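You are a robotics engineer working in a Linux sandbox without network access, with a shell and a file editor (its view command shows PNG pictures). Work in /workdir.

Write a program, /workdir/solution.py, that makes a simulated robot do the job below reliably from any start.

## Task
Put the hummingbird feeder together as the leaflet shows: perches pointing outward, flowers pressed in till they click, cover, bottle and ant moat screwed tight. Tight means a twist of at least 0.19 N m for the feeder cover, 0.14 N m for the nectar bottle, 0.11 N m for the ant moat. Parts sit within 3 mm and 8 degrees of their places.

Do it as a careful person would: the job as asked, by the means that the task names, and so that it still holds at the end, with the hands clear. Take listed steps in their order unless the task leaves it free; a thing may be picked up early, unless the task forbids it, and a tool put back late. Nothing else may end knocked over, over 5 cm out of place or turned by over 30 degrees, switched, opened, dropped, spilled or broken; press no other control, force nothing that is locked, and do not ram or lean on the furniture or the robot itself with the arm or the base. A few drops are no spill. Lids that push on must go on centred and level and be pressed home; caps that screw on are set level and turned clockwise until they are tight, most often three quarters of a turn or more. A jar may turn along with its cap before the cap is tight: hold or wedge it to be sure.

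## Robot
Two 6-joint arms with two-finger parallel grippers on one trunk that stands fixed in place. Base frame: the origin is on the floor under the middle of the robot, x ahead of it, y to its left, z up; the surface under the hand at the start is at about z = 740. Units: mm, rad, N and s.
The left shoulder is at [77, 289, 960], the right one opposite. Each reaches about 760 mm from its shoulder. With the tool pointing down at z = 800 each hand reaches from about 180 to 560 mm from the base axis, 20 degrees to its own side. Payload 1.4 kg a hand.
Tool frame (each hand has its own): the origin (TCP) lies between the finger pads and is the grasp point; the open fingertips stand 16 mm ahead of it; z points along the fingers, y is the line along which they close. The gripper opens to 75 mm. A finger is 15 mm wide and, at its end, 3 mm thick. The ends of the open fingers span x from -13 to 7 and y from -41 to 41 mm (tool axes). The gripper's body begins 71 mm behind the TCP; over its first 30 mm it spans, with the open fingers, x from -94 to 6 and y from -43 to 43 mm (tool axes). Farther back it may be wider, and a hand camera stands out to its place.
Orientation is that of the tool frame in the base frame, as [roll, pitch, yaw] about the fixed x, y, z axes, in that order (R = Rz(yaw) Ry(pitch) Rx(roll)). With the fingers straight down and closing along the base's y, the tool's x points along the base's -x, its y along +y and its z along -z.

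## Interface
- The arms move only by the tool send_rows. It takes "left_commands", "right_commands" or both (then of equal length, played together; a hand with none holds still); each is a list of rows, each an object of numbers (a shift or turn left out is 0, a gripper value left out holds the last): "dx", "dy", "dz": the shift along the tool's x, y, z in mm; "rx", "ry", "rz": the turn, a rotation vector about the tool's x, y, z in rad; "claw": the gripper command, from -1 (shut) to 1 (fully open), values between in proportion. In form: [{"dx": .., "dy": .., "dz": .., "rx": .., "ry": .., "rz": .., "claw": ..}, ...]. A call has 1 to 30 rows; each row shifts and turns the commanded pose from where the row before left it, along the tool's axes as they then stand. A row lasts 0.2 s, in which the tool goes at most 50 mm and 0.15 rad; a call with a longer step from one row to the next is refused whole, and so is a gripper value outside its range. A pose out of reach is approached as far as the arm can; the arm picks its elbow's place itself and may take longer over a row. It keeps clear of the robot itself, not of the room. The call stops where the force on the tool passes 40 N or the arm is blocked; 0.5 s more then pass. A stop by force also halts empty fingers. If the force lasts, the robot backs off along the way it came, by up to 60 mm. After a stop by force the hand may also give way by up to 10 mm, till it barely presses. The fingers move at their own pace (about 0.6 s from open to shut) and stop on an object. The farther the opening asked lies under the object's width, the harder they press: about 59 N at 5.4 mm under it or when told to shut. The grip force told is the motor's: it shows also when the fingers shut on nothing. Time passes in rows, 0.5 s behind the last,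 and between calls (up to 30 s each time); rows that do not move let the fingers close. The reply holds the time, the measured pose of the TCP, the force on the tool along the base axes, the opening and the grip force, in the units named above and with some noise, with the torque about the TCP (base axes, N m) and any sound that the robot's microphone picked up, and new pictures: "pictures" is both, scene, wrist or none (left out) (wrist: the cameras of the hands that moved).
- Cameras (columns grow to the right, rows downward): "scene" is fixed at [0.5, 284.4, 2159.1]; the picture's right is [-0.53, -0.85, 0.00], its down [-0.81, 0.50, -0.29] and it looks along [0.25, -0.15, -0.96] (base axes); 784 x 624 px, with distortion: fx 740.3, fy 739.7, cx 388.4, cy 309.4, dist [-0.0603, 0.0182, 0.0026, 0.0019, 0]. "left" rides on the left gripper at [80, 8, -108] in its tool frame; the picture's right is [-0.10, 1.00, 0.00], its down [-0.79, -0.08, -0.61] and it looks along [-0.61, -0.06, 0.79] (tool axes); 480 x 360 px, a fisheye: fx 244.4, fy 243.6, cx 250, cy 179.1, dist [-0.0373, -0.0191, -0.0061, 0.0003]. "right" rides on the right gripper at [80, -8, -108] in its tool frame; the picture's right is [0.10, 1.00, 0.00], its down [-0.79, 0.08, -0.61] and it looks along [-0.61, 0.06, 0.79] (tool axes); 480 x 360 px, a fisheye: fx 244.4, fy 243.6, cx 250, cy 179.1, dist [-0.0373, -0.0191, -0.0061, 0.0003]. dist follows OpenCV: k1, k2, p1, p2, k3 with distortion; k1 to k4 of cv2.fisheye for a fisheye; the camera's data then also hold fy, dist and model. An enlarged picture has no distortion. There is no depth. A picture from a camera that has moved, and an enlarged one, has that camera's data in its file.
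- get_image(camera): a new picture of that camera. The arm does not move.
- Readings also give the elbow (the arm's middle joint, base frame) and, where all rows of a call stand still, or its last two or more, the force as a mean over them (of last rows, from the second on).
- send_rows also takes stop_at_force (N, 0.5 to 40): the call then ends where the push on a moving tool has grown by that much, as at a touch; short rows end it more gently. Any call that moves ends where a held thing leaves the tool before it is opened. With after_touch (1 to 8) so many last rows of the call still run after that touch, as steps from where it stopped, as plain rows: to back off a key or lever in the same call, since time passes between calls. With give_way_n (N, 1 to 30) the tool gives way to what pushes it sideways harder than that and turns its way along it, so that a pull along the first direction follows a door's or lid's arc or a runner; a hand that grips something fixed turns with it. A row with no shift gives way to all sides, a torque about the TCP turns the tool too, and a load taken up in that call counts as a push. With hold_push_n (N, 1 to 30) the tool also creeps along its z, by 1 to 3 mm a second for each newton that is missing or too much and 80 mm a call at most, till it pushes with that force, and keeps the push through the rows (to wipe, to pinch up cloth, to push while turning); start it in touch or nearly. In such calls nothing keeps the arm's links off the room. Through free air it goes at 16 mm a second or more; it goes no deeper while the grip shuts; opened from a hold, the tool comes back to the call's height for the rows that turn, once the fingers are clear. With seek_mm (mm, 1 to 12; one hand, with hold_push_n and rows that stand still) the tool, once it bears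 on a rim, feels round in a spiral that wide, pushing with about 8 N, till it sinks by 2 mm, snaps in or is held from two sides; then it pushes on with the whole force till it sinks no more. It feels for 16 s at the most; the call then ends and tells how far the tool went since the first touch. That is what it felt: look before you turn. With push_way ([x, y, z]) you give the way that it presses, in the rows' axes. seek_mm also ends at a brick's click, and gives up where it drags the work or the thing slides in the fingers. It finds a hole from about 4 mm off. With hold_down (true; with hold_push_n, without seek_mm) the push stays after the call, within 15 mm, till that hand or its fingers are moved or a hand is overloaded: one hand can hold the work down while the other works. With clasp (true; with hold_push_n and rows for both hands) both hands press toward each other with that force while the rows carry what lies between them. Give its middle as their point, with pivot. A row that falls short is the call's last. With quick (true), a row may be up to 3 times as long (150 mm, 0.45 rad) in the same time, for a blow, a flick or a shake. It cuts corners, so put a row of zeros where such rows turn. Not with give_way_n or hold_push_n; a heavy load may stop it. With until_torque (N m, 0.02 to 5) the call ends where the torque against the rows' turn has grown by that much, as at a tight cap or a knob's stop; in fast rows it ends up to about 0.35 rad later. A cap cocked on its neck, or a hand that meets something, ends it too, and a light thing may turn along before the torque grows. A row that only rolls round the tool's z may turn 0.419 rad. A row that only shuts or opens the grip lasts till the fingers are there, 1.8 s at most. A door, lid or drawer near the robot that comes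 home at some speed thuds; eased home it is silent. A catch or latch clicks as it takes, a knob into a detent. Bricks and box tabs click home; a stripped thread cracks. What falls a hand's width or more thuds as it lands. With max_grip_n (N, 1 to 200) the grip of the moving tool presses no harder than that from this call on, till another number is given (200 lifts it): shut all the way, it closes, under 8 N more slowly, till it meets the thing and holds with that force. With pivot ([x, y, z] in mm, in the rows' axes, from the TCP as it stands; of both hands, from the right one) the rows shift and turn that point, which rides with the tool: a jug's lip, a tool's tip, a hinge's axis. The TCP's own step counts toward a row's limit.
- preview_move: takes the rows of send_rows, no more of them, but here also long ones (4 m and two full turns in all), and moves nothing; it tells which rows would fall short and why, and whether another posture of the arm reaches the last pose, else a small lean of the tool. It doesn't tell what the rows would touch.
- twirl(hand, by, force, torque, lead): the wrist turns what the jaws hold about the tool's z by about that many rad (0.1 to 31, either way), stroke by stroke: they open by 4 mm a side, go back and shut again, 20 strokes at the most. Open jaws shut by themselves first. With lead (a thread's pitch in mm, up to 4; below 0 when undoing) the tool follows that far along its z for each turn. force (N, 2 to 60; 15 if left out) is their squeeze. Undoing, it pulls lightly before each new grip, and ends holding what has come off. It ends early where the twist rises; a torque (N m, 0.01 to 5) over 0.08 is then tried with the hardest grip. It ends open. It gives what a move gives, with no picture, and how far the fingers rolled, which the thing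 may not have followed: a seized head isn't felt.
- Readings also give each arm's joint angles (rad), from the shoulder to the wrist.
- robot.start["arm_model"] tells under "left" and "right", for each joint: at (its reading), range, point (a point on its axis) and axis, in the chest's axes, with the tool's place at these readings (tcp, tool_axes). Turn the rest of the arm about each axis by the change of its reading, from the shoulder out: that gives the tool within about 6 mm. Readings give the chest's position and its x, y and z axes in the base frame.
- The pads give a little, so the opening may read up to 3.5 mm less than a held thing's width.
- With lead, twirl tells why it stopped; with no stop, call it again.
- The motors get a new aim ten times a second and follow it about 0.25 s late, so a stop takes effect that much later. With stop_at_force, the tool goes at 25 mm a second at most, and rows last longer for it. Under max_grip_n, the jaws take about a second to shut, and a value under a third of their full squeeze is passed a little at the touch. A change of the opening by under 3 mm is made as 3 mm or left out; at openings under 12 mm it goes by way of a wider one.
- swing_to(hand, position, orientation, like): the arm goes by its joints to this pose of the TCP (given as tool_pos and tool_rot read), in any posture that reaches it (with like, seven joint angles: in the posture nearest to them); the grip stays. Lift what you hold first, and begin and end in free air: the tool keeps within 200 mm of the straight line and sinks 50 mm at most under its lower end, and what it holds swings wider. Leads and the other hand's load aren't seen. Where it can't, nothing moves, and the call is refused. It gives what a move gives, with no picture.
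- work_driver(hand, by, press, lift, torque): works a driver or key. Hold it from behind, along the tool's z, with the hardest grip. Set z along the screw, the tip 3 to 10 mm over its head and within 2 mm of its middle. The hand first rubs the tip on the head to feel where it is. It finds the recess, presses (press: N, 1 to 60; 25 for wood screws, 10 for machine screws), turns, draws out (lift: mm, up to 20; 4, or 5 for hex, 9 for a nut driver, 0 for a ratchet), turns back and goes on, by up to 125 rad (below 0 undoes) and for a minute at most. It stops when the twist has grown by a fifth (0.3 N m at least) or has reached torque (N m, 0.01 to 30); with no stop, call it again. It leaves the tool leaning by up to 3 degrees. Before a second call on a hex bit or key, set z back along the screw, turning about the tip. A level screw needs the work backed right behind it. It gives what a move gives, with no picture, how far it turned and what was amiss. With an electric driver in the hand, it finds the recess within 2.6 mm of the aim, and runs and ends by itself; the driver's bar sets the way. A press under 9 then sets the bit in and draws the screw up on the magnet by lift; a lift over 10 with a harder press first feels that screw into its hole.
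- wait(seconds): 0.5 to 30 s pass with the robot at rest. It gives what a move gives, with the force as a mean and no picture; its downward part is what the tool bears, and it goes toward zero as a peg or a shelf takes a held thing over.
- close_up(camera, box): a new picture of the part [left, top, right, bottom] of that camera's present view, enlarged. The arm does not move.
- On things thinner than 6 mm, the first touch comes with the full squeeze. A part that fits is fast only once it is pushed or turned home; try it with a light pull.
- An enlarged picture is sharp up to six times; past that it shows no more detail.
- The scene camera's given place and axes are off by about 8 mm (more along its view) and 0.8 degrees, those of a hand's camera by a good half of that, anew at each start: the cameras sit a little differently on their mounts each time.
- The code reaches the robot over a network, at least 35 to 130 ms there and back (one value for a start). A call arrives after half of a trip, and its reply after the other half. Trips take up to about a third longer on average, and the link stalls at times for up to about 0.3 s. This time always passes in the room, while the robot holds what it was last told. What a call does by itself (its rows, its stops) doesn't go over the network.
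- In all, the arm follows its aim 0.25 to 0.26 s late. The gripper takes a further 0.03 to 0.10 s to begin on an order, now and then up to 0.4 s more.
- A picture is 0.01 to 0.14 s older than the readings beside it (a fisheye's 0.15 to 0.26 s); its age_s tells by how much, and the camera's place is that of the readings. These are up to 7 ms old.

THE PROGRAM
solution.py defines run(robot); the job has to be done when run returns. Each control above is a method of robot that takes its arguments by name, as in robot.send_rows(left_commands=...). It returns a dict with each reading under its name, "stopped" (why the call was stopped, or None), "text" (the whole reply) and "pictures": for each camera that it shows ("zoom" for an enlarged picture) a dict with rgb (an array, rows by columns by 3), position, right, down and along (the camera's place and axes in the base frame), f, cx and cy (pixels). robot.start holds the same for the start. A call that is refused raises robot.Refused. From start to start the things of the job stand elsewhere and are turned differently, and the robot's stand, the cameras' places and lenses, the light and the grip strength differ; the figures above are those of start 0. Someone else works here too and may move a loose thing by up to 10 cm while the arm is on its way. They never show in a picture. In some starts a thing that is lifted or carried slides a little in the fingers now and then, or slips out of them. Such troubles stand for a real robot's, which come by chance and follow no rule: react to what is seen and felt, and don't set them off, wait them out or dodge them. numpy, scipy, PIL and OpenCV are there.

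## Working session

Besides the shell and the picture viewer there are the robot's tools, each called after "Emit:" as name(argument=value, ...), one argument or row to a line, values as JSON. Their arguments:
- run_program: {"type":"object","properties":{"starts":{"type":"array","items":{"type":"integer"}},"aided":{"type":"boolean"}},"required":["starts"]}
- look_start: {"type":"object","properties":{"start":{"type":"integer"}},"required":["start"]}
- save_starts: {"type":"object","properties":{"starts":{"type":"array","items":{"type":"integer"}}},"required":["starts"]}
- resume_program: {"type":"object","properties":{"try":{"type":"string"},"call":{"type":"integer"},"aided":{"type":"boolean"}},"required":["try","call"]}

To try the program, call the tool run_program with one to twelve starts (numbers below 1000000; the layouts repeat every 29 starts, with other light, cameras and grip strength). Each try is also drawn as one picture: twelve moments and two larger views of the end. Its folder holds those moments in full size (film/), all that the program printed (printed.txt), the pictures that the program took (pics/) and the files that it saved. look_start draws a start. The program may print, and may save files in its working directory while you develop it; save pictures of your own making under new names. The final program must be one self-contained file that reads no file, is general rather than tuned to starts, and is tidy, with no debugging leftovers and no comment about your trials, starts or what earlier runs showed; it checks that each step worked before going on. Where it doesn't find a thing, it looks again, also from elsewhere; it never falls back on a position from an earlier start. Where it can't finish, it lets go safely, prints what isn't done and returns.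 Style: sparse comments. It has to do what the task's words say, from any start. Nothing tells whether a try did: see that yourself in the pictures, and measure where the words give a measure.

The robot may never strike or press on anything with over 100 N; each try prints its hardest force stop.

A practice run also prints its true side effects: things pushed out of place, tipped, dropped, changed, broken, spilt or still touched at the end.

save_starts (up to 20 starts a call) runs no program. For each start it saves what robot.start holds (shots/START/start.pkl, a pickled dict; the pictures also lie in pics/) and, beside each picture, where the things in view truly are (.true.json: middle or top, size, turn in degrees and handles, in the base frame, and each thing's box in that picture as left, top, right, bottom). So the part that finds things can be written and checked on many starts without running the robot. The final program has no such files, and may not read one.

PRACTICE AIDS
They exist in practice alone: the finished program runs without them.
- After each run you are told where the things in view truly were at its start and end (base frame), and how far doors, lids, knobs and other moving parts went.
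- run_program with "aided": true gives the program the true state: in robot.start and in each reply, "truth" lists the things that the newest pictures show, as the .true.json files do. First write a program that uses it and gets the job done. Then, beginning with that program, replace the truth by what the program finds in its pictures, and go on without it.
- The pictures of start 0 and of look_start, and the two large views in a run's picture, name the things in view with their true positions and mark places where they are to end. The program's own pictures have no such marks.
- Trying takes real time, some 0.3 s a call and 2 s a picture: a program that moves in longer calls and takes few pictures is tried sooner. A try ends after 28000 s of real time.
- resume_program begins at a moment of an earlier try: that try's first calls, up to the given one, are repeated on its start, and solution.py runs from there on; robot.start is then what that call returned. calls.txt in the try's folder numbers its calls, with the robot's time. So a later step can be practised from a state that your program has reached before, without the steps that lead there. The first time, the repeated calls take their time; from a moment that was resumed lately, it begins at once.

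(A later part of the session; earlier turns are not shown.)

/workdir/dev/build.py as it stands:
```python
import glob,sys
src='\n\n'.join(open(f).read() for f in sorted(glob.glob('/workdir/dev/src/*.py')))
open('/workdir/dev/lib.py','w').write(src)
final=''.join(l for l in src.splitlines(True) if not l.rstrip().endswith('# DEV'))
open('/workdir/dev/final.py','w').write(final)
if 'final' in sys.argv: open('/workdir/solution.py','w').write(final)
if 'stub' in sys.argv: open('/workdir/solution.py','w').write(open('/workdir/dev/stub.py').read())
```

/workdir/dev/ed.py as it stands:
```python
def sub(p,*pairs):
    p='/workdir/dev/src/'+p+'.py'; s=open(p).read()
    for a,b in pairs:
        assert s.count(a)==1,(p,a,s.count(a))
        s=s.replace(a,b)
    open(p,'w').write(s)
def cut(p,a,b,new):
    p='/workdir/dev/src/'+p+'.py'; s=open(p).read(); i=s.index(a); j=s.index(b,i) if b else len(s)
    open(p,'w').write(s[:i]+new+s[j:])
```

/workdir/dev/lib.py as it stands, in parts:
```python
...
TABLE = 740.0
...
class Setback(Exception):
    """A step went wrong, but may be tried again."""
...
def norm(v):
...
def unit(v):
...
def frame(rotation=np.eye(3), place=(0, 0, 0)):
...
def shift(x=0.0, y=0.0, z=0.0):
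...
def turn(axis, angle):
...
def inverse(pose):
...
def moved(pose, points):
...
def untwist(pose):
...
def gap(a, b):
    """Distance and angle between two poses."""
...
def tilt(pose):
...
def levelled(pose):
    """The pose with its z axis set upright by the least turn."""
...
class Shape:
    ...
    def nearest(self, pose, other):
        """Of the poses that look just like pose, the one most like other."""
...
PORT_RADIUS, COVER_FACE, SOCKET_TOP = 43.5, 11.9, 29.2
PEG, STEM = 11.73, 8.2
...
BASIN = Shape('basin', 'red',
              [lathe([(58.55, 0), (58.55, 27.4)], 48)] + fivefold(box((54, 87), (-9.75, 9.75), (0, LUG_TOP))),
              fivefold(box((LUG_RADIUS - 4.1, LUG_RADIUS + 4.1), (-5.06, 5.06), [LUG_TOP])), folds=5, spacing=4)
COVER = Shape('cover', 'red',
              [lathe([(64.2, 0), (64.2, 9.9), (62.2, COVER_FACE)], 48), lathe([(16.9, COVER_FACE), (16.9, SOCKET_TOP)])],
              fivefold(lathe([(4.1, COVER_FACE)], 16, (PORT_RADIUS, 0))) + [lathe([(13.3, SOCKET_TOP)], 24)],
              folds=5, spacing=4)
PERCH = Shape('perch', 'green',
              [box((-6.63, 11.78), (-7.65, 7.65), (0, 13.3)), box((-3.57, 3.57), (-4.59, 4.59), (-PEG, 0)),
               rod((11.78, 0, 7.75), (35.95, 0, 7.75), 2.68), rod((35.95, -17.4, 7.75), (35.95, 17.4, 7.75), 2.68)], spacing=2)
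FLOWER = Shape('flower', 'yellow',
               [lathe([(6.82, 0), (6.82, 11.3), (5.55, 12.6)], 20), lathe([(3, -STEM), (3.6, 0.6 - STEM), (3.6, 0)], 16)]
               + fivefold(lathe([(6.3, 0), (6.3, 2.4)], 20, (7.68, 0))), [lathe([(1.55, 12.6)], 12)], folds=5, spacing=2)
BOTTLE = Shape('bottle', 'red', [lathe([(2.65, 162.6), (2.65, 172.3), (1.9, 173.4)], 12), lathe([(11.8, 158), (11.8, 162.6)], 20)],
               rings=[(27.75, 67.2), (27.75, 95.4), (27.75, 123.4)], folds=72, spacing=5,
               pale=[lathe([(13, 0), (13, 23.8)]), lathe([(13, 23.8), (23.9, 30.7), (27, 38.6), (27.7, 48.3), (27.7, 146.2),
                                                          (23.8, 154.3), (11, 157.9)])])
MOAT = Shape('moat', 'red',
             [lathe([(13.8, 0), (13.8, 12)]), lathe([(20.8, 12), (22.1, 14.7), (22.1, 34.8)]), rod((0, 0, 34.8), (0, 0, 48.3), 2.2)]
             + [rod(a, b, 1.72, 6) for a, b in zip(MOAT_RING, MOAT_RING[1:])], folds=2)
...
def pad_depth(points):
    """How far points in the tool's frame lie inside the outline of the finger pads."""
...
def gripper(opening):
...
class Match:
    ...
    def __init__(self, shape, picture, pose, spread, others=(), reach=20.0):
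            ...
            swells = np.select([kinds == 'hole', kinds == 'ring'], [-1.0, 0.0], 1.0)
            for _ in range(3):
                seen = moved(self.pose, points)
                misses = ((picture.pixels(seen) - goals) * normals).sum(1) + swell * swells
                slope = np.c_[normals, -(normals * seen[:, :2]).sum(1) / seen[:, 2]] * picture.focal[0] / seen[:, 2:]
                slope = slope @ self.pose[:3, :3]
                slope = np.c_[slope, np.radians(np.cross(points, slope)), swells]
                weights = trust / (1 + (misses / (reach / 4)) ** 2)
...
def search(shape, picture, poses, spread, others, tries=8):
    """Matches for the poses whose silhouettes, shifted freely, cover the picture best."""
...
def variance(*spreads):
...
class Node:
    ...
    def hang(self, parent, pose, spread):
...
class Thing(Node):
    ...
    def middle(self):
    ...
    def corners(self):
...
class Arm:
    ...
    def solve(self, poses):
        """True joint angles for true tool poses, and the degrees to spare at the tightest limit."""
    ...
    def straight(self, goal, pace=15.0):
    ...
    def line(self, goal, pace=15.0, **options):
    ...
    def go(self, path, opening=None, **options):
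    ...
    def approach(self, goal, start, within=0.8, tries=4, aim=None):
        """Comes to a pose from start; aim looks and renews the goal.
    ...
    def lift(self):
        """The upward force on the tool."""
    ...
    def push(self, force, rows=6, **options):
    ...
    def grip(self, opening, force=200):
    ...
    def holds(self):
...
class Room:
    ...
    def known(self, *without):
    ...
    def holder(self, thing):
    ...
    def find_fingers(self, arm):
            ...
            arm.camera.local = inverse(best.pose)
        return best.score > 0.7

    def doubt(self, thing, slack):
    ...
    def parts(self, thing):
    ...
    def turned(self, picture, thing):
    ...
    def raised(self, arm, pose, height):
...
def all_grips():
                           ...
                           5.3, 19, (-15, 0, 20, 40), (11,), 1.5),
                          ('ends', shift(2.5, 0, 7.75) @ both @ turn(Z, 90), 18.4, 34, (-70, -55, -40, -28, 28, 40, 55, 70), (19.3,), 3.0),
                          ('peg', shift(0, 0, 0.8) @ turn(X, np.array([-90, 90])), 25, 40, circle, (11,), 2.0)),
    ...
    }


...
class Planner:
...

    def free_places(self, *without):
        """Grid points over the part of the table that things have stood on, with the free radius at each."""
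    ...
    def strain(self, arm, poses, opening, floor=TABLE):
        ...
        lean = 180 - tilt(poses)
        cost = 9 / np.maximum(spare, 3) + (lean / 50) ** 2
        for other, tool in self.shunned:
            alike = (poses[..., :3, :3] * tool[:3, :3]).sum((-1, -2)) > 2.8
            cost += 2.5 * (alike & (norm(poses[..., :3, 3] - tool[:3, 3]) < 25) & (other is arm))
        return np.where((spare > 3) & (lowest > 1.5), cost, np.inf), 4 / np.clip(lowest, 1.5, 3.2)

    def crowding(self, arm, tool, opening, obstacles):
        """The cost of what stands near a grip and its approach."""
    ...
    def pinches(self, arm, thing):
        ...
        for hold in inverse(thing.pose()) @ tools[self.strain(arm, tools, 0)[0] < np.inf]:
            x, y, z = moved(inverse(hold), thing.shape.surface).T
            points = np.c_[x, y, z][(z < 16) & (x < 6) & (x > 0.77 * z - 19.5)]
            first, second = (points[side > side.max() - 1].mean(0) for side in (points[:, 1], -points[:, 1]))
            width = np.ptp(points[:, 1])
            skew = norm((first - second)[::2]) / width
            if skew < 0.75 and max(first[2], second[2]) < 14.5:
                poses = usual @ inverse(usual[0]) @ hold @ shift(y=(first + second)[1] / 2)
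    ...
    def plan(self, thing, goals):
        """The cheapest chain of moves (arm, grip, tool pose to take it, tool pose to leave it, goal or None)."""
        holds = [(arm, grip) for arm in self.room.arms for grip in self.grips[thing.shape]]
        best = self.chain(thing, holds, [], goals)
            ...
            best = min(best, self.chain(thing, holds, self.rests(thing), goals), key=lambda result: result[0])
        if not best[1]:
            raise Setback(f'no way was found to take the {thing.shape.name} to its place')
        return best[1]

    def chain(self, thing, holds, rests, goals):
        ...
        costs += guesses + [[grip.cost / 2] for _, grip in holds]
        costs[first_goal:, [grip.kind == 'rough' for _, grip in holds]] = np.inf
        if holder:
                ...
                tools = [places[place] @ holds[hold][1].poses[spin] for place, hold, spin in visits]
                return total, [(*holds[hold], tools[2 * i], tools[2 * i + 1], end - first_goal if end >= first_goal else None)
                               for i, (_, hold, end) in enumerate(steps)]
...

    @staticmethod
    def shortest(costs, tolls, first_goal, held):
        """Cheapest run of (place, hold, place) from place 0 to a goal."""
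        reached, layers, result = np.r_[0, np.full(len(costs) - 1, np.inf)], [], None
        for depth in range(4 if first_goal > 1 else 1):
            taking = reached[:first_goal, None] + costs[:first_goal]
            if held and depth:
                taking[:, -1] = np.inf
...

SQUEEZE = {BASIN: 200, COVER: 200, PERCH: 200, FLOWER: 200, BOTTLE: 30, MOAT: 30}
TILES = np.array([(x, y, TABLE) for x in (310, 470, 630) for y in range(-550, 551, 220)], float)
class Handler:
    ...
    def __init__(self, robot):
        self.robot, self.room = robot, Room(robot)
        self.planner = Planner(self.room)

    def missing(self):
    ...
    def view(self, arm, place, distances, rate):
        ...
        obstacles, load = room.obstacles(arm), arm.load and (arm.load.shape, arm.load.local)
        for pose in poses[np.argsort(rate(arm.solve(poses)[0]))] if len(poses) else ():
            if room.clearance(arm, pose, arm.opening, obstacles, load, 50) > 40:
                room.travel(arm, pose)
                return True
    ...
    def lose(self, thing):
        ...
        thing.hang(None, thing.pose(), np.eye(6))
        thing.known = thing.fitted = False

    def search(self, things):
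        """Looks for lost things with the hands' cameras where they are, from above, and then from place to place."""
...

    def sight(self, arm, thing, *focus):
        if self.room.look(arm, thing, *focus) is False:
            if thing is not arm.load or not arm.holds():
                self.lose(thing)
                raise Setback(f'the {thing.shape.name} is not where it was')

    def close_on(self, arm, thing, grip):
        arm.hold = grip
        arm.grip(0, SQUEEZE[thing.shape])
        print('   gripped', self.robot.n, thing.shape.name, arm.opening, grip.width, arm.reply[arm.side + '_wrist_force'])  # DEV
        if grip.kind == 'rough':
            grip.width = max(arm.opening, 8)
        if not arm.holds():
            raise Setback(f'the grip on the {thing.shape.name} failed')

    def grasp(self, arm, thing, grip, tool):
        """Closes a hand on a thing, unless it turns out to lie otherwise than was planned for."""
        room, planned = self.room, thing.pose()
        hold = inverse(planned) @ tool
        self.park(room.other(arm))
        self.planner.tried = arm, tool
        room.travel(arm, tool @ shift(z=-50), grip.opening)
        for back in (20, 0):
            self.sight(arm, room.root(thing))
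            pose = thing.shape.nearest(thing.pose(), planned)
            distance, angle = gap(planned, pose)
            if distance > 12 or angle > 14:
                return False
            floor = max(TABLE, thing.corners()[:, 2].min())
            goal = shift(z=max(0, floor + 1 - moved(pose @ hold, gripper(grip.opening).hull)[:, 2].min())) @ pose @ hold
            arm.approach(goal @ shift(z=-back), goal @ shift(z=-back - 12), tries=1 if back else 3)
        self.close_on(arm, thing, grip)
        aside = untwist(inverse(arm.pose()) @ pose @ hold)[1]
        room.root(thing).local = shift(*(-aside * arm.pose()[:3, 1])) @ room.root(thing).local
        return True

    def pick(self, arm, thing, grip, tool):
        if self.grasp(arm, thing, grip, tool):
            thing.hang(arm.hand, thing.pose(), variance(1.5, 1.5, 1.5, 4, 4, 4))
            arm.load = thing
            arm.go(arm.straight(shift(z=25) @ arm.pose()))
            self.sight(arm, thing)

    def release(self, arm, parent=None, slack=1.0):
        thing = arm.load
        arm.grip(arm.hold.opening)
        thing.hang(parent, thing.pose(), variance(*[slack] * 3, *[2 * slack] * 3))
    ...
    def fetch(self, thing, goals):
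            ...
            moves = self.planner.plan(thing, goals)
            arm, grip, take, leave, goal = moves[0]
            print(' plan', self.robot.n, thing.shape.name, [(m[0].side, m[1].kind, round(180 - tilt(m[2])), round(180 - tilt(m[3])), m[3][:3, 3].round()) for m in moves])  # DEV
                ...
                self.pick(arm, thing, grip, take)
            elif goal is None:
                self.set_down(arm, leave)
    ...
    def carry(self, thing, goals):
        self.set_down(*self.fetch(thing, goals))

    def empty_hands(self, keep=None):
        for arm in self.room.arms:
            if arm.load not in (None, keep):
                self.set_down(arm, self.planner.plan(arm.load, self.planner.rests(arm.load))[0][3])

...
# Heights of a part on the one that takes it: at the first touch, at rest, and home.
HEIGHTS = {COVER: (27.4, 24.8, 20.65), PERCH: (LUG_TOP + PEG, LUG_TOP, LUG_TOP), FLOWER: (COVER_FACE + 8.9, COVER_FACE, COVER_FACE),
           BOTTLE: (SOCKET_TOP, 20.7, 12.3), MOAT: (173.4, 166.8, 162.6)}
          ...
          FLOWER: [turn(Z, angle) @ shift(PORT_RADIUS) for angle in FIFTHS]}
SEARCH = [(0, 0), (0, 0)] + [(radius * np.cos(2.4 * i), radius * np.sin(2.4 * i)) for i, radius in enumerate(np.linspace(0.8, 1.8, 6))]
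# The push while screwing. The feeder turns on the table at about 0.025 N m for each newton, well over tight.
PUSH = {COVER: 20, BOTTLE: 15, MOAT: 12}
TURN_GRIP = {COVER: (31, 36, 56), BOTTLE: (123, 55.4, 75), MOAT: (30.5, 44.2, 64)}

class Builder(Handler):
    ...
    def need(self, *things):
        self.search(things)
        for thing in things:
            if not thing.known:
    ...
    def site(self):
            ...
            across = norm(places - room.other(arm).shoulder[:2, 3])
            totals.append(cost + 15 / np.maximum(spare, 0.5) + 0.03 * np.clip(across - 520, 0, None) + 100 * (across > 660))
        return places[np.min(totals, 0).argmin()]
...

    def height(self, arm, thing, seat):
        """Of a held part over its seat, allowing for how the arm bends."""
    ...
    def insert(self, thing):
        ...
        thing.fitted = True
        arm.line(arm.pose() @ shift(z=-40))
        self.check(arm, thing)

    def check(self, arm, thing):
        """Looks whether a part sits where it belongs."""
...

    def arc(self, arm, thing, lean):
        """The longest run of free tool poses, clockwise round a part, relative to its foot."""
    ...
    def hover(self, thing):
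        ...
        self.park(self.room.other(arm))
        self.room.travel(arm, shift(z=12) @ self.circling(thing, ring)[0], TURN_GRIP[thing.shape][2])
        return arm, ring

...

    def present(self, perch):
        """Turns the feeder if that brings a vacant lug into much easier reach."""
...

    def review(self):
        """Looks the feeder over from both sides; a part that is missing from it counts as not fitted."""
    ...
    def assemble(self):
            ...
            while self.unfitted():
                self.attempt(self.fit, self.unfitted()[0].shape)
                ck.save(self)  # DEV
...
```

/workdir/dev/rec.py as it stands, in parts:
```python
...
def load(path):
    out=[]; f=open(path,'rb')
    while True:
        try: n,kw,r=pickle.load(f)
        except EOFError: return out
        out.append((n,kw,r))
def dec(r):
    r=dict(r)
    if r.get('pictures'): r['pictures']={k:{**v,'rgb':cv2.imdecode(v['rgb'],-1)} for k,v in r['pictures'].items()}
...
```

```bash
cd /workdir/dev; export OMP_NUM_THREADS=1; cat t15.py; python - <<'EOF'
from ed import *
sub('g_plan',("(19.3,), 3.0)","(20.8,), 3.0)"),
('''            x, y, z = moved(inverse(hold), thing.shape.surface).T
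            points = np.c_[x, y, z][(z < 16) & (x < 6) & (x > 0.77 * z - 19.5)]
''','''            points = moved(inverse(hold), thing.shape.surface)
            points = points[pad_depth(points) > -1.5]
'''),
("if skew < 0.75 and max(first[2], second[2]) < 14.5:","if skew < 0.6 and pad_depth(np.array([first, second])).min() > 1.5:"),
('''        """The cheapest chain of moves (arm, grip, tool pose to take it, tool pose to leave it, goal or None)."""
''','''        moves = self.cheapest(thing, goals)[1]
        if not moves:
            raise Setback(f'no way was found to take the {thing.shape.name} to its place')
        return moves

    def cheapest(self, thing, goals):
        """The cost and the chain of moves (arm, grip, tool pose to take it, tool pose to leave it, whether at a goal)."""
'''),
('''        if not best[1]:
            raise Setback(f'no way was found to take the {thing.shape.name} to its place')
        return best[1]
''','''        return best
'''),
("tools[2 * i + 1], end - first_goal if end >= first_goal else None)","tools[2 * i + 1], end >= first_goal)"),
('''        costs[first_goal:, [grip.kind''','''        if thing.shape in (PERCH, FLOWER):
            costs[seats] += np.stack([self.slant(places[seats, None] @ grip.poses) for _, grip in holds], 1)
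        costs[first_goal:, [grip.kind'''),
('''    def crowding(self''','''    @staticmethod
    def slant(poses):
        """The cost of fitting a small part with a leaning hand, which skids, or with a flat view, which misleads."""
        view = np.degrees(np.arcsin(-poses[..., 2, :3] @ (-0.6, 0, 0.8)))
        return (np.clip(168 - tilt(poses), 0, None) / 10) ** 2 + (np.clip(48 - view, 0, None) / 11) ** 2

    def crowding(self'''))

sub('h_job',
("SQUEEZE = {BASIN: 200, COVER: 200, PERCH: 200, FLOWER: 200, BOTTLE: 30, MOAT: 30}",
 "SQUEEZE = {BASIN: [200], COVER: [200], PERCH: [200], FLOWER: [6, 200], BOTTLE: [30], MOAT: [30]}"),
('''        self.planner = Planner(self.room)
''','''        self.planner, self.strayed = Planner(self.room), []
'''),
('''        for pose in poses[np.argsort(rate(arm.solve(poses)[0]))] if len(poses) else ():
            if room.clearance(arm, pose, arm.opening, obstacles, load, 50) > 40:
''','''        for pose in poses[np.argsort(rate(arm.solve(poses)[0]) + 1000 * self.planner.failed(arm, poses))] if len(poses) else ():
            if room.clearance(arm, pose, arm.opening, obstacles, load, 50) > 40:
                self.planner.tried = arm, pose
'''),
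('''        thing.known = thing.fitted = False
''','''        thing.known = thing.fitted = False
        self.strayed.append(thing)
'''),
('''    def sight(self, arm, thing, *focus):
        if self.room.look(arm, thing, *focus) is False:
            if thing is not arm.load or not arm.holds():
                self.lose(thing)
                raise Setback(f'the {thing.shape.name} is not where it was')
''','''    def sight(self, arm, thing, *focus):
        seen = self.room.look(arm, thing, *focus)
        if seen is False and (thing is not arm.load or not arm.holds()):
            self.lose(thing)
            raise Setback(f'the {thing.shape.name} is not where it was')
        return seen
'''))
cut('h_job','    def close_on','    def release','''    def close_on(self, arm, thing, grip):
        arm.hold = grip
        for force in SQUEEZE[thing.shape]:
            arm.grip(0, force)
            print('   gripped', self.robot.n, thing.shape.name, arm.opening, grip.width, round(grip.cost, 1), arm.reply[arm.side + '_wrist_force'])  # DEV
            if grip.kind == 'rough':
                grip.width = max(arm.opening, 8)
            if not arm.holds():
                raise Setback(f'the grip on the {thing.shape.name} failed')

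    def grasp(self, arm, thing, grip, tool):
        """Closes a hand on a thing, unless it turns out to lie otherwise than was planned for."""
        room, planned, root = self.room, thing.pose(), self.room.root(thing)
        hold = inverse(planned) @ tool

        def aim():
            self.sight(arm, root)
            pose = thing.shape.nearest(thing.pose(), planned) @ hold
            floor = max(TABLE, thing.corners()[:, 2].min())
            return shift(z=max(0, floor + 1 - moved(pose, gripper(grip.opening).hull)[:, 2].min())) @ pose

        def as_planned():
            distance, angle = gap(planned, thing.shape.nearest(thing.pose(), planned))
            return distance < 12 and angle < 14

        self.park(room.other(arm))
        self.planner.tried = arm, tool
        room.travel(arm, tool @ shift(z=-50), grip.opening)
        for back in (22, 0):
            goal = aim()
            if not as_planned():
                return False
            arm.approach(goal @ shift(z=-back), goal @ shift(z=-back - 12), 0.9, 1 if back else 4,
                         aim if thing.shape is FLOWER and not back else None)
        if not as_planned():
            return False
        print('   aimed', self.robot.n, untwist(inverse(arm.pose()) @ thing.shape.nearest(thing.pose(), planned) @ hold))  # DEV
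        self.close_on(arm, thing, grip)
        aside = untwist(inverse(arm.pose()) @ thing.shape.nearest(thing.pose(), planned) @ hold)[1]
        root.local = shift(*(-aside * arm.pose()[:3, 1])) @ root.local
        return True

    def way_out(self, thing):
        """Shifts that lift a thing; if it lies under another, they draw it out first."""
        room = self.room
        points = np.vstack([moved(other.pose(), other.shape.surface) for other in room.known(thing)])
        points = points[points[:, 2] > thing.corners()[:, 2].min() + 2]

        def spare(way):
            near = moved(inverse(way @ thing.pose()), points)
            return min(piece.distance(near, 3) for piece in thing.shape.pieces)

        least = min(spare(np.eye(4)), 2) - 1
        for reach, heading in [(0, 0), *itertools.product((15, 30, 45), range(0, 360, 30))]:
            x, y, _ = moved(turn(Z, heading), (reach, 0, 0))
            ways = [shift(x / 2, y / 2, 3), *(shift(x, y, z) for z in (3, 10, 17, 25))]
            if all(spare(way) > least for way in ways):
                return ways if reach else [shift(z=12), shift(z=25)]
        return [shift(z=12), shift(z=25)]

    def pick(self, arm, thing, grip, tool):
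        if self.grasp(arm, thing, grip, tool):
            thing.hang(arm.hand, thing.pose(), variance(1.5, 1.5, 1.5, 4, 4, 4))
            arm.load = thing
            ways = self.way_out(thing)
            print('   way out', ways[-1][:3, 3]) if len(ways) > 2 else 0  # DEV
            arm.go(np.repeat(ways @ arm.pose(), 1 + (len(ways) > 2), 0))
            self.sight(arm, thing)

''')
sub('h_job',('''        self.sight(arm, thing)
        tool = shift(z=TABLE''','''        held = thing.local
        self.sight(arm, thing)
        if gap(held, thing.local)[1] > 14:
            return
        tool = shift(z=TABLE'''),
("arm, grip, take, leave, goal = moves[0]","arm, grip, take, leave, there = moves[0]"),
("elif goal is None:","elif not there:"),
('''        self.set_down(*self.fetch(thing, goals))
''','''        while True:
            arm, tool = self.fetch(thing, goals)
            self.set_down(arm, tool)
            if not arm.load:
                return
'''),
('''            if arm.load not in (None, keep):
                self.set_down(arm, self.planner.plan(arm.load, self.planner.rests(arm.load))[0][3])''',
'''            if arm.load not in (None, keep):
                self.carry(arm.load, self.planner.rests(arm.load))'''))
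sub('g_plan',('''        cost = 9 / np.maximum(spare, 3) + (lean / 50) ** 2
        for other, tool in self.shunned:
            alike = (poses[..., :3, :3] * tool[:3, :3]).sum((-1, -2)) > 2.8
            cost += 2.5 * (alike & (norm(poses[..., :3, 3] - tool[:3, 3]) < 25) & (other is arm))
''','''        cost = 9 / np.maximum(spare, 3) + (lean / 50) ** 2 + 2.5 * self.failed(arm, poses)
'''),
('''    def free_places(self''','''    def failed(self, arm, poses):
        """How often an arm had a setback at poses much like these."""
        return sum(((poses[..., :3, :3] * tool[:3, :3]).sum((-1, -2)) > 2.8) & (norm(poses[..., :3, 3] - tool[:3, 3]) < 25)
                   for other, tool in self.shunned if other is arm)

    def free_places(self'''))
EOF
```

```text
from fake import *
import sys
import lib,time
g=all_grips(); lib.all_grips=lambda:g
def takes(job,t):
    P=job.planner; room=job.room; out=[]
    for arm in room.arms:
        ob=room.obstacles(arm,t,parked=True)
        for grip in P.grips[t.shape]:
            tools=t.pose()@grip.poses; s=P.strain(arm,tools,grip.opening)[0]
            out+=[(c+grip.cost/2,arm,grip,tool,ob) for c,tool in zip(s,tools) if np.isfinite(c)]
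    out.sort(key=lambda o:o[0]); good=[]
    for c,arm,grip,tool,ob in out[:600]:
        k=P.crowding(arm,tool,grip.opening,ob)
        if np.isfinite(k): good.append((round(c+k,1),grip.kind,round(180-tilt(tool))))
        if len(good)>1: break
    return len(out),good
def whole(k):
    job=fake(k,Builder); room=job.room; P=job.planner; p=P.reserved=job.site(); bad=[]; n=[]
    for t in job.loose():
        if t is not room.cover and norm(moved(t.pose(),t.shape.surface)[:,:2]-p).min()<FEEDER_RADIUS-8:
            try: t.hang(None,(lambda m:m[-1][3]@inverse(inverse(t.pose())@m[0][2]))(P.plan(t,P.rests(t))),np.eye(6))
            except Setback: bad.append('clear-'+t.shape.name)
    try: P.plan(room.basin,[(shift(*p,TABLE)@turn(Z,y),0) for y in range(0,72,12)])
    except Setback: bad.append('basin')
    room.basin.hang(None,shift(*p,TABLE),np.eye(6))
    room.cover.hang(room.basin,room.basin.pose()@shift(z=20.6),np.eye(6))
    for shape in list(HEIGHTS)[1:]:
        todo=[t for t in room.known() if t.shape is shape]
        for rnd in range(2):
          for t in sorted(todo,key=lambda t:norm(t.middle()[:2]-p)):
            par=job.parent(t); h=HEIGHTS[shape][1]
            try: m=P.plan(t,[(par.pose()@turn(Z,a)@pl@shift(z=h),0) for pl in PLACES.get(shape,[np.eye(4)]) for a in ((0,36) if shape in PLACES else (0,))]); n.append(shape.name[0]+str(len(m))+"R"*(m[0][1].kind=="rough"))
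            except Setback:
                if not rnd: continue
                a=min(room.arms,key=lambda a:norm(a.shoulder[:2,3]-t.middle()[:2])); o=t.middle()[:2]-a.shoulder[:2,3]
                bad.append('%s(%.0f %.0f r%.0f y%.0f t%.0f %s)'%(t.shape.name[:2],*t.middle()[:2],norm(o),(yaw(t.pose())-np.degrees(np.arctan2(o[1],o[0]))+180)%360-180,tilt(t.pose()),takes(job,t)))
            t.hang(par,par.pose()@job.vacant(shape)[0]@shift(z=HEIGHTS[shape][2]),np.eye(6)); t.fitted=True; todo.remove(t)
    n.append(' arcs '+' '.join(str([max(len(job.arc(a,t,l)) for a in room.arms) for l in (0,12,24)]) for t in (room.moat,)))
    print(k,p.round().astype(int),''.join(n),*bad,flush=True)
if __name__=='__main__':
    for k in (map(int,sys.argv[1:]) if sys.argv[1:] else range(29)): whole(k)
```

```bash
cd /workdir/dev; export OMP_NUM_THREADS=1; python - <<'EOF'
from ed import *
sub('h_job',('''        while True:
            arm, tool = self.fetch(thing, goals)
            self.set_down(arm, tool)
            if not arm.load:
                return
''','''        for _ in range(3):
            self.set_down(*self.fetch(thing, goals))
            if not self.room.holder(thing):
                return
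        raise Setback(f'the {thing.shape.name} keeps turning in the hand')
'''))
sub('i_feeder',
("FLOWER: (COVER_FACE + 8.9, COVER_FACE, COVER_FACE)","FLOWER: (COVER_FACE + STEM, COVER_FACE, COVER_FACE)"),
("SEARCH = [(0, 0), (0, 0)] + [(radius * np.cos(2.4 * i), radius * np.sin(2.4 * i)) for i, radius in enumerate(np.linspace(0.8, 1.8, 6))]",
 "SEARCH = [np.eye(4)] * 3 + [shift(*moved(turn(Z, 137 * i), (radius, 0, 0))) for i, radius in enumerate(np.linspace(0.9, 1.7, 5))]"),
("TURN_GRIP = {COVER: (31, 36, 56)","TURN_GRIP = {COVER: (33, 36, 54)"),
('''        self.search(things)
        for thing in things:''','''        strayed, self.strayed = self.strayed, []
        self.search([*things, *strayed])
        for thing in things:'''),
("0.03 * np.clip(across - 520, 0, None)","0.025 * np.clip(across - 450, 0, None)"))
cut('i_feeder','    def height(','    def arc(','''    def over(self, thing, seat):
        return inverse(self.parent(thing).pose() @ seat) @ thing.pose()

    def height(self, arm, seat):
        """Of the held part over its seat, allowing for how the arm bends."""
        return self.over(arm.load, seat)[2, 3] + 0.1 * max(arm.lift() - 2, 0)

    def see_seat(self, arm, seat):
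        room, thing = self.room, arm.load
        if thing is room.moat:
            return self.sight(arm, room.bottle)
        return self.sight(arm, room.basin, (self.parent(thing).pose() @ seat)[None, :3, 3], 80 if thing is room.cover else 55)

    def line_up(self, arm, seat, height):
        """Brings the held part to a height over its seat, looking after each move."""
        thing, sightings = arm.load, []

        def aim():
            sightings.append(self.see_seat(arm, seat))
            print('      over', self.robot.n, untwist(inverse(shift(z=height)) @ self.over(thing, seat)))  # DEV
            return self.parent(thing).pose() @ seat @ shift(z=height) @ inverse(thing.local)

        self.sight(arm, thing)
        goal = aim()
        if gap(goal, arm.pose())[0] > 40:
            raise Setback('the feeder was moved')
        arm.approach(goal, shift(z=11) @ goal, 0.5, 6, aim)
        if not any(sightings):
            self.lose(self.room.basin)
            raise Setback('the feeder does not show')

    def misjudged(self, arm, seat, touch):
        """A part that has missed its hole stands at a known height, which tells the camera's error of distance."""
        arm.push(3, 4)
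        self.sight(arm, arm.load)
        self.see_seat(arm, seat)
        place = self.over(arm.load, seat)[:3, 3]
        ray = unit(place - self.over(arm.load, seat)[:3, :3] @ inverse(arm.load.pose())[:3, :3] @ (arm.camera.pose() - arm.load.pose())[:3, 3] - place)
        print('   misjudged', self.robot.n, place - (0, 0, touch), ray)  # DEV
        return ray * np.clip((place[2] - touch) / min(ray[2], -0.5), -4, 4)

    def vacant(self, shape):
        taken = [part.local[:2, 3] for part in self.room.parts(self.room.basin) if part.shape is shape]
        return [place for place in PLACES.get(shape, [np.eye(4)]) if all(norm(place[:2, 3] - at) > 10 for at in taken)]

    def seats(self, thing):
        return [(self.parent(thing).pose() @ place @ shift(z=HEIGHTS[thing.shape][1]), 0) for place in self.vacant(thing.shape)]

    def set_in(self, thing):
        """Takes a part to a free place on the feeder and lowers it till it rests there."""
        touch, rest, _ = HEIGHTS[thing.shape]
        arm, tool = self.fetch(thing, self.seats(thing))
        seat = inverse(self.parent(thing).pose()) @ tool @ thing.local @ shift(z=-rest)
        self.planner.tried = arm, tool
        self.park(self.room.other(arm))
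        self.room.travel(arm, shift(z=touch - rest + 18) @ tool)
        errors = []
        for aside in SEARCH:
            aimed = seat @ shift(*np.mean(errors[-3:] or [(0, 0, 0)], 0)) @ aside
            self.line_up(arm, aimed, touch + 4)
            arm.sounds = ''
            for goal, limit in ((touch - 5.5, max(touch - 2.6, rest + 1.3)), (rest - 1.5, max((touch + rest) / 2, rest + 1.3))):
                arm.go(arm.straight(shift(z=min(0, goal - self.height(arm, aimed))) @ arm.pose(), 2.0))
                print('   down', self.robot.n, self.height(arm, aimed).round(1), round(limit, 1), arm.reply[arm.side + '_wrist_force'], arm.sounds)  # DEV
                if self.height(arm, aimed) > limit and not arm.sounds:
                    break
            else:
                return arm, aimed
            if abs(self.height(arm, aimed) - touch) < 3.5:
                errors.append(self.misjudged(arm, seat, touch))
            arm.go(arm.straight(shift(z=touch + 12 - self.height(arm, aimed)) @ arm.pose()))
        raise Setback(f'the {thing.shape.name} did not go in')

    def let_go(self, arm, height):
        """Leaves the held part on the seat that it is nearest to."""
        thing = arm.load
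        arm.push(1)
        self.release(arm)
        parent, pose = self.parent(thing), self.over(thing, np.eye(4))
        seat = min(PLACES.get(thing.shape, [np.eye(4)]), key=lambda place: gap(place, pose)[0])
        rotation = seat if thing.shape is PERCH else levelled(pose)
        thing.hang(parent, parent.pose() @ frame(rotation[:3, :3], seat[:3, 3]) @ shift(z=height), variance(0.5, 0.5, 1, 1, 1, 3))

    def insert(self, thing):
        """Puts in a perch, or a flower, which has to click."""
        arm, seat = self.set_in(thing)
        home = HEIGHTS[thing.shape][2]
        for force in (12, 20, 30, 30) if thing.shape is FLOWER else (8,):
            if not arm.sounds:
                arm.push(force)
        height = self.height(arm, seat)
        print('   pushed', self.robot.n, (height - home).round(1), arm.sounds)  # DEV
        if height > home + (2 if thing.shape is FLOWER else 5) and not arm.sounds:
            raise Setback(f'the {thing.shape.name} did not go home')
        self.let_go(arm, home)
        arm.line(arm.pose() @ shift(z=-40))
        self.check(arm, thing)

    def check(self, arm, thing):
        """Counts a perch or flower as fitted if it is seen to sit where it belongs."""
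        self.sight(arm, self.room.basin)
        seen, parent = self.sight(arm, thing), self.parent(thing)
        homes = [place @ shift(z=HEIGHTS[thing.shape][2]) for place in PLACES[thing.shape]]
        pose = self.over(thing, np.eye(4))
        home = min(homes, key=lambda home: gap(home, pose)[0])
        distance, angle = gap(home, pose)[0], gap(home, pose)[1] if thing.shape is PERCH else tilt(pose)
        print('   check', thing.shape.name, seen, untwist(inverse(home) @ pose))  # DEV
        if distance > 2.8 or angle > 8 or not seen:
            thing.hang(None, thing.pose(), variance(2, 2, 2, 4, 4, 4))
            return False
        thing.hang(parent, thing.pose(), variance(0.5, 0.5, 1, 1, 1, 3))
        thing.fitted = True
        return True

    def inspect(self, thing):
        """Looks at a perch or flower that seems to be in its place, though it was not seen to go there."""
        place = thing.middle()
        self.empty_hands()
        arm = min(self.room.arms, key=lambda arm: norm(arm.shoulder[:3, 3] - place))
        self.park(self.room.other(arm))
        self.view(arm, place, (190, 240, 300), lambda angles: norm(angles[:, 3:]))
        return self.check(arm, thing)

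''')
sub('i_feeder',
('''        place = self.over(arm.load, seat)[:3, 3]
        ray = unit(place - self.over(arm.load, seat)[:3, :3] @ inverse(arm.load.pose())[:3, :3] @ (arm.camera.pose() - arm.load.pose())[:3, 3] - place)
''','''        place = self.over(arm.load, seat)[:3, 3]
        ray = unit(place - (inverse(self.parent(arm.load).pose() @ seat) @ arm.camera.pose())[:3, 3])
'''),
('''        self.room.travel(arm, shift(z=12) @ self.circling(thing, ring)[0], TURN_GRIP[thing.shape][2])
''','''        start = self.circling(thing, ring)[0]
        self.room.travel(arm, self.room.raised(arm, start, 34), TURN_GRIP[thing.shape][2])
        self.sight(arm, self.room.basin)
        goal = self.room.raised(arm, self.circling(thing, ring)[0], 17)
        if gap(goal, start)[0] > 45:
            raise Setback('the feeder was moved')
        arm.approach(goal, shift(z=10) @ goal, tries=1)
'''))
cut('i_feeder','    def present(','    def review(','''    def present(self, thing):
        """Turns the feeder if that brings a vacant place for a part into much easier reach."""
        room, basin = self.room, self.room.basin
        stand, costs = basin.local, {}
        for angle in (0, 35, 70, 110, 150, 190, 240, 290, 330):
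            toll = 4.5 * bool(angle) + angle / 150
            if min(costs.values(), default=np.inf) > toll + 2 * REGRIP:
                basin.local = stand @ turn(Z, -angle)
                costs[angle] = toll + self.planner.cheapest(thing, self.seats(thing))[0]
        basin.local, angle = stand, min(costs, key=costs.get)
        print('   present', angle, np.round(list(costs.values()), 1))  # DEV
        if angle:
            arm, ring = self.hover(room.cover)
            for _ in range(4):
                if angle > 12:
                    angle -= self.stroke(arm, room.cover, ring, angle, 4)[1]

    def fit(self):
        """Fits the next part, going on from wherever an earlier attempt ended."""
        room, waiting = self.room, self.unfitted()
        thing = min((part for part in waiting if part.shape is waiting[0].shape),
                    key=lambda part: (not part.parent, part.failures + 1.5 * (not part.known), norm(part.middle() - room.basin.middle())))
        thing.failures += 1
        self.need(room.basin, thing)
        placed = thing.parent is self.parent(thing)
        if thing.shape in PLACES:
            placed = placed or any(gap(seat, thing.pose())[0] < 8 for seat, _ in self.seats(thing))
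            if not room.holder(thing) and placed and self.inspect(thing):
                return
        if thing.parent is not self.parent(thing):
            self.settle()
            self.empty_hands(thing)
            if thing.shape in PLACES:
                if not room.holder(thing):
                    self.present(thing)
                return self.insert(thing)
            arm, seat = self.set_in(thing)
            arm.push(8)
            self.let_go(arm, self.height(arm, seat))
            arm.line(arm.pose() @ shift(z=-12 if tilt(arm.pose()) > 165 else -45))
        self.screw(thing)

''')
sub('i_feeder',("self.attempt(self.fit, self.unfitted()[0].shape)","self.attempt(self.fit)"),
('''        arm.line(arm.pose() @ shift(z=-40))
        self.check(arm, thing)
''','''        arm.line(arm.pose() @ shift(z=-40))
        if not self.check(arm, thing):
            raise Setback(f'the {thing.shape.name} does not sit right')
'''))
s=open('t15.py').read()
s=s.replace("m=P.plan(t,[(par.pose()@turn(Z,a)@pl@shift(z=h),0) for pl in PLACES.get(shape,[np.eye(4)]) for a in ((0,36) if shape in PLACES else (0,))]); n.append(shape.name[0]+str(len(m))+\"R\"*(m[0][1].kind==\"rough\"))",
"a=turned(job,t); c,m=P.cheapest(t,job.seats(t)); m or P.plan(t,job.seats(t)); n.append(' '+'s'*a+shape.name[0]+str(len(m))+'R'*(m[0][1].kind=='rough')+'/%d'%(180-tilt(m[-1][3])+.5)+('!%d'%c if c>12*len(m)+2 else ''))")
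s=s.replace("t.hang(par,par.pose()@job.vacant(shape)[0]@shift(z=HEIGHTS[shape][2]),np.eye(6))","t.hang(par,min([s for s,_ in job.seats(t)],key=lambda s:gap(s,m[-1][3])[0])@shift(z=HEIGHTS[shape][2]-h),np.eye(6))")
s=s.replace("def whole(k):",'''def turned(job,t):
    if t.shape not in PLACES: return False
    import io,contextlib
    b=job.room.basin; old=b.local; job.hover=lambda c:(None,None)
    def stroke(arm,c,ring,angle,p): b.local=b.local@turn(Z,-angle); return 0,angle
    job.stroke=stroke
    with contextlib.redirect_stdout(io.StringIO()): job.present(t)
    return b.local is not old
def whole(k):
    t0=time.time()''').replace("*bad,flush","*bad,'%ds'%(time.time()-t0),flush")
open('t15.py','w').write(s)
EOF
python build.py; cat fake.py | head -30; (timeout 560 python t15.py 0 2 4 6 8 10 12 14 > /tmp/b0.txt 2>&1 &  timeout 560 python t15.py 1 3 5 7 9 11 13 15 > /tmp/b1.txt 2>&1; wait); cat /tmp/b0.txt /tmp/b1.txt
```

```text
from exp import *
from truth import truth
class FR:
    n=0
    def __init__(s,k): s.start=pickle.load(open(f'/workdir/shots/{k}/start.pkl','rb'))
def fake(k,cls):
    job=cls(FR(k)); room=job.room
    for name,c,yaw,tl in truth(k):
        t=next((t for t in room.things if t.shape.name==name and not t.known),None)
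        if t is None: continue
        way=turn(Z,yaw)@turn(Y,tl); p=t.shape.resting(way,c)
        if t.shape in(PERCH,FLOWER) and c[2]>t.shape.centre@p[2,:3]+p[2,3]+3.5: p[2,3]=c[2]-t.shape.centre@p[2,:3]
        if t.shape is BASIN: p=way.copy(); p[:3,3]=c[0],c[1],TABLE
        t.hang(None,p,np.eye(6)); t.known=True
    room.footprints=[t.corners() for t in room.known()]
    return job
if __name__=='__main__':
    import lib
    g=all_grips(); lib.all_grips=lambda:g
    for k in range(29):
        job=fake(k,Builder); p,arm=job.site(); room=job.room
        near=[t.shape.name[:2] for t in room.known(room.basin,room.board,room.block) if norm(moved(t.pose(),t.shape.surface)[:,:2]-p).min()<FEEDER_RADIUS]
        d=job.dbg[arm.side]
        print(k,len(room.known()),arm.side,'cost %.1f'%d[0],d[1].round(),'free %.0f inside %.0f spare %.1f across %.0f reach %.0f'%d[2:],near)
0 [295 -82]  p2/10 p1/10 p2/0 sp1/0 p2/0 f1/0 f1/0 f1/0 f1/0 f1/0 b1/10 m1/50 arcs [30, 30, 27] 10s
2 [292 -82]  p1/10 p1/10 p2/0 sp2/0 p2/10 f1/0 f1/0 f1/0 f1/0 f1/0 b2/70 m1/50 arcs [30, 30, 27] 6s
4 [ 392 -119]  p2/0 p2/10 p2/10 p1/10 p2/0 f1/0 f2/10 f2R/10 f1/10 f1/20 b1/50 m1/70 arcs [12, 29, 25] 65s
6 [302 -43]  p1/10 p2/10 p2/10 sp2/0 p2/0 f1/20 f1/0 f1/0 f1/0 f1/0 b1/50 m1/40 arcs [30, 30, 26] 7s
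8 [331 -55]  p2/10 p1/20 p2/10 p1/10 p2/10 f1/0 f1/10 f1/0 f1/10 f1/0 b1/70 m1/70 arcs [30, 30, 26] 3s
10 [342  53]  p2/0 p1/0 p1/10 p1/10 sp1/10 f1/0 f1/0 f1/0 f1/10 f1/0 b1/50 m1/90 arcs [13, 28, 26] 3s
12 [358 -43]  p2/10 p1/10 p1/0 p2/10 p1/10 f1/0 f1/10 f1/0 f1/0 f1/0 b2/50 m1/50 arcs [8, 26, 24] 2s
14 [342 -53]  p1/0 p1/10 p2/10 p1/10 sp1/10 f1/0 f1/0 f1/0 f1/0 f1/0 b1/20 m1/50 arcs [13, 28, 25] 3s
1 [369 -61]  p1/10 p2/10 p1/10 p1/0 p2/10 f1/0 f1/0 f1/0 f1/0 f1/0 b2/50 m1/50 arcs [9, 27, 25] 6s
3 [374  44]  p1/10 p1/10 p1/10 p2/10 p2/0 f1/0 f1/10 f1/0 f1/10 f1/0 b1/60 m1/50 arcs [5, 24, 23] 6s
5 [ 337 -134]  p1/10 p1/10 p2/0 p2/10 p1/10 f1/0 f1/0 f1/10 f1/10 f1/20 b1/40 m1/50 arcs [30, 30, 27] 4s
7 [357 -47]  p1/10 p1/10 p1/0 p1/10 p1/10 f1/0 f1/10 f1/10 f1/10 f1/0 b1/40 m1/80 arcs [8, 26, 24] 1s
9 [363 -55]  p1/0 p1/10 p1/10 p2/10 p2/10 f1/0 f1/20 f1/0 f2/10 f1/0 b1/20 m1/60 arcs [9, 27, 24] 11s
11 [293 -52]  p1/10 p1/10 p1/10 sp1/10 sp1/10 f1/0 f1/0 f1/0 f1/0 f1/0 b1/60 m1/60 arcs [30, 30, 27] 5s
13 [354 -43]  p1/10 p2/10 p1/10 p1/10 p2/10 f1/0 f1/0 f1/0 f1/0 f1/0 b2/50 m1/50 arcs [8, 26, 24] 5s
15 [ 411 -112]  p1/10 p1/0 p1/0 p2/10 p2/10 f1/0 f1/0 f1/10 f1/20 f2/10 b1/50 m1/60 arcs [7, 25, 24] 11s
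```

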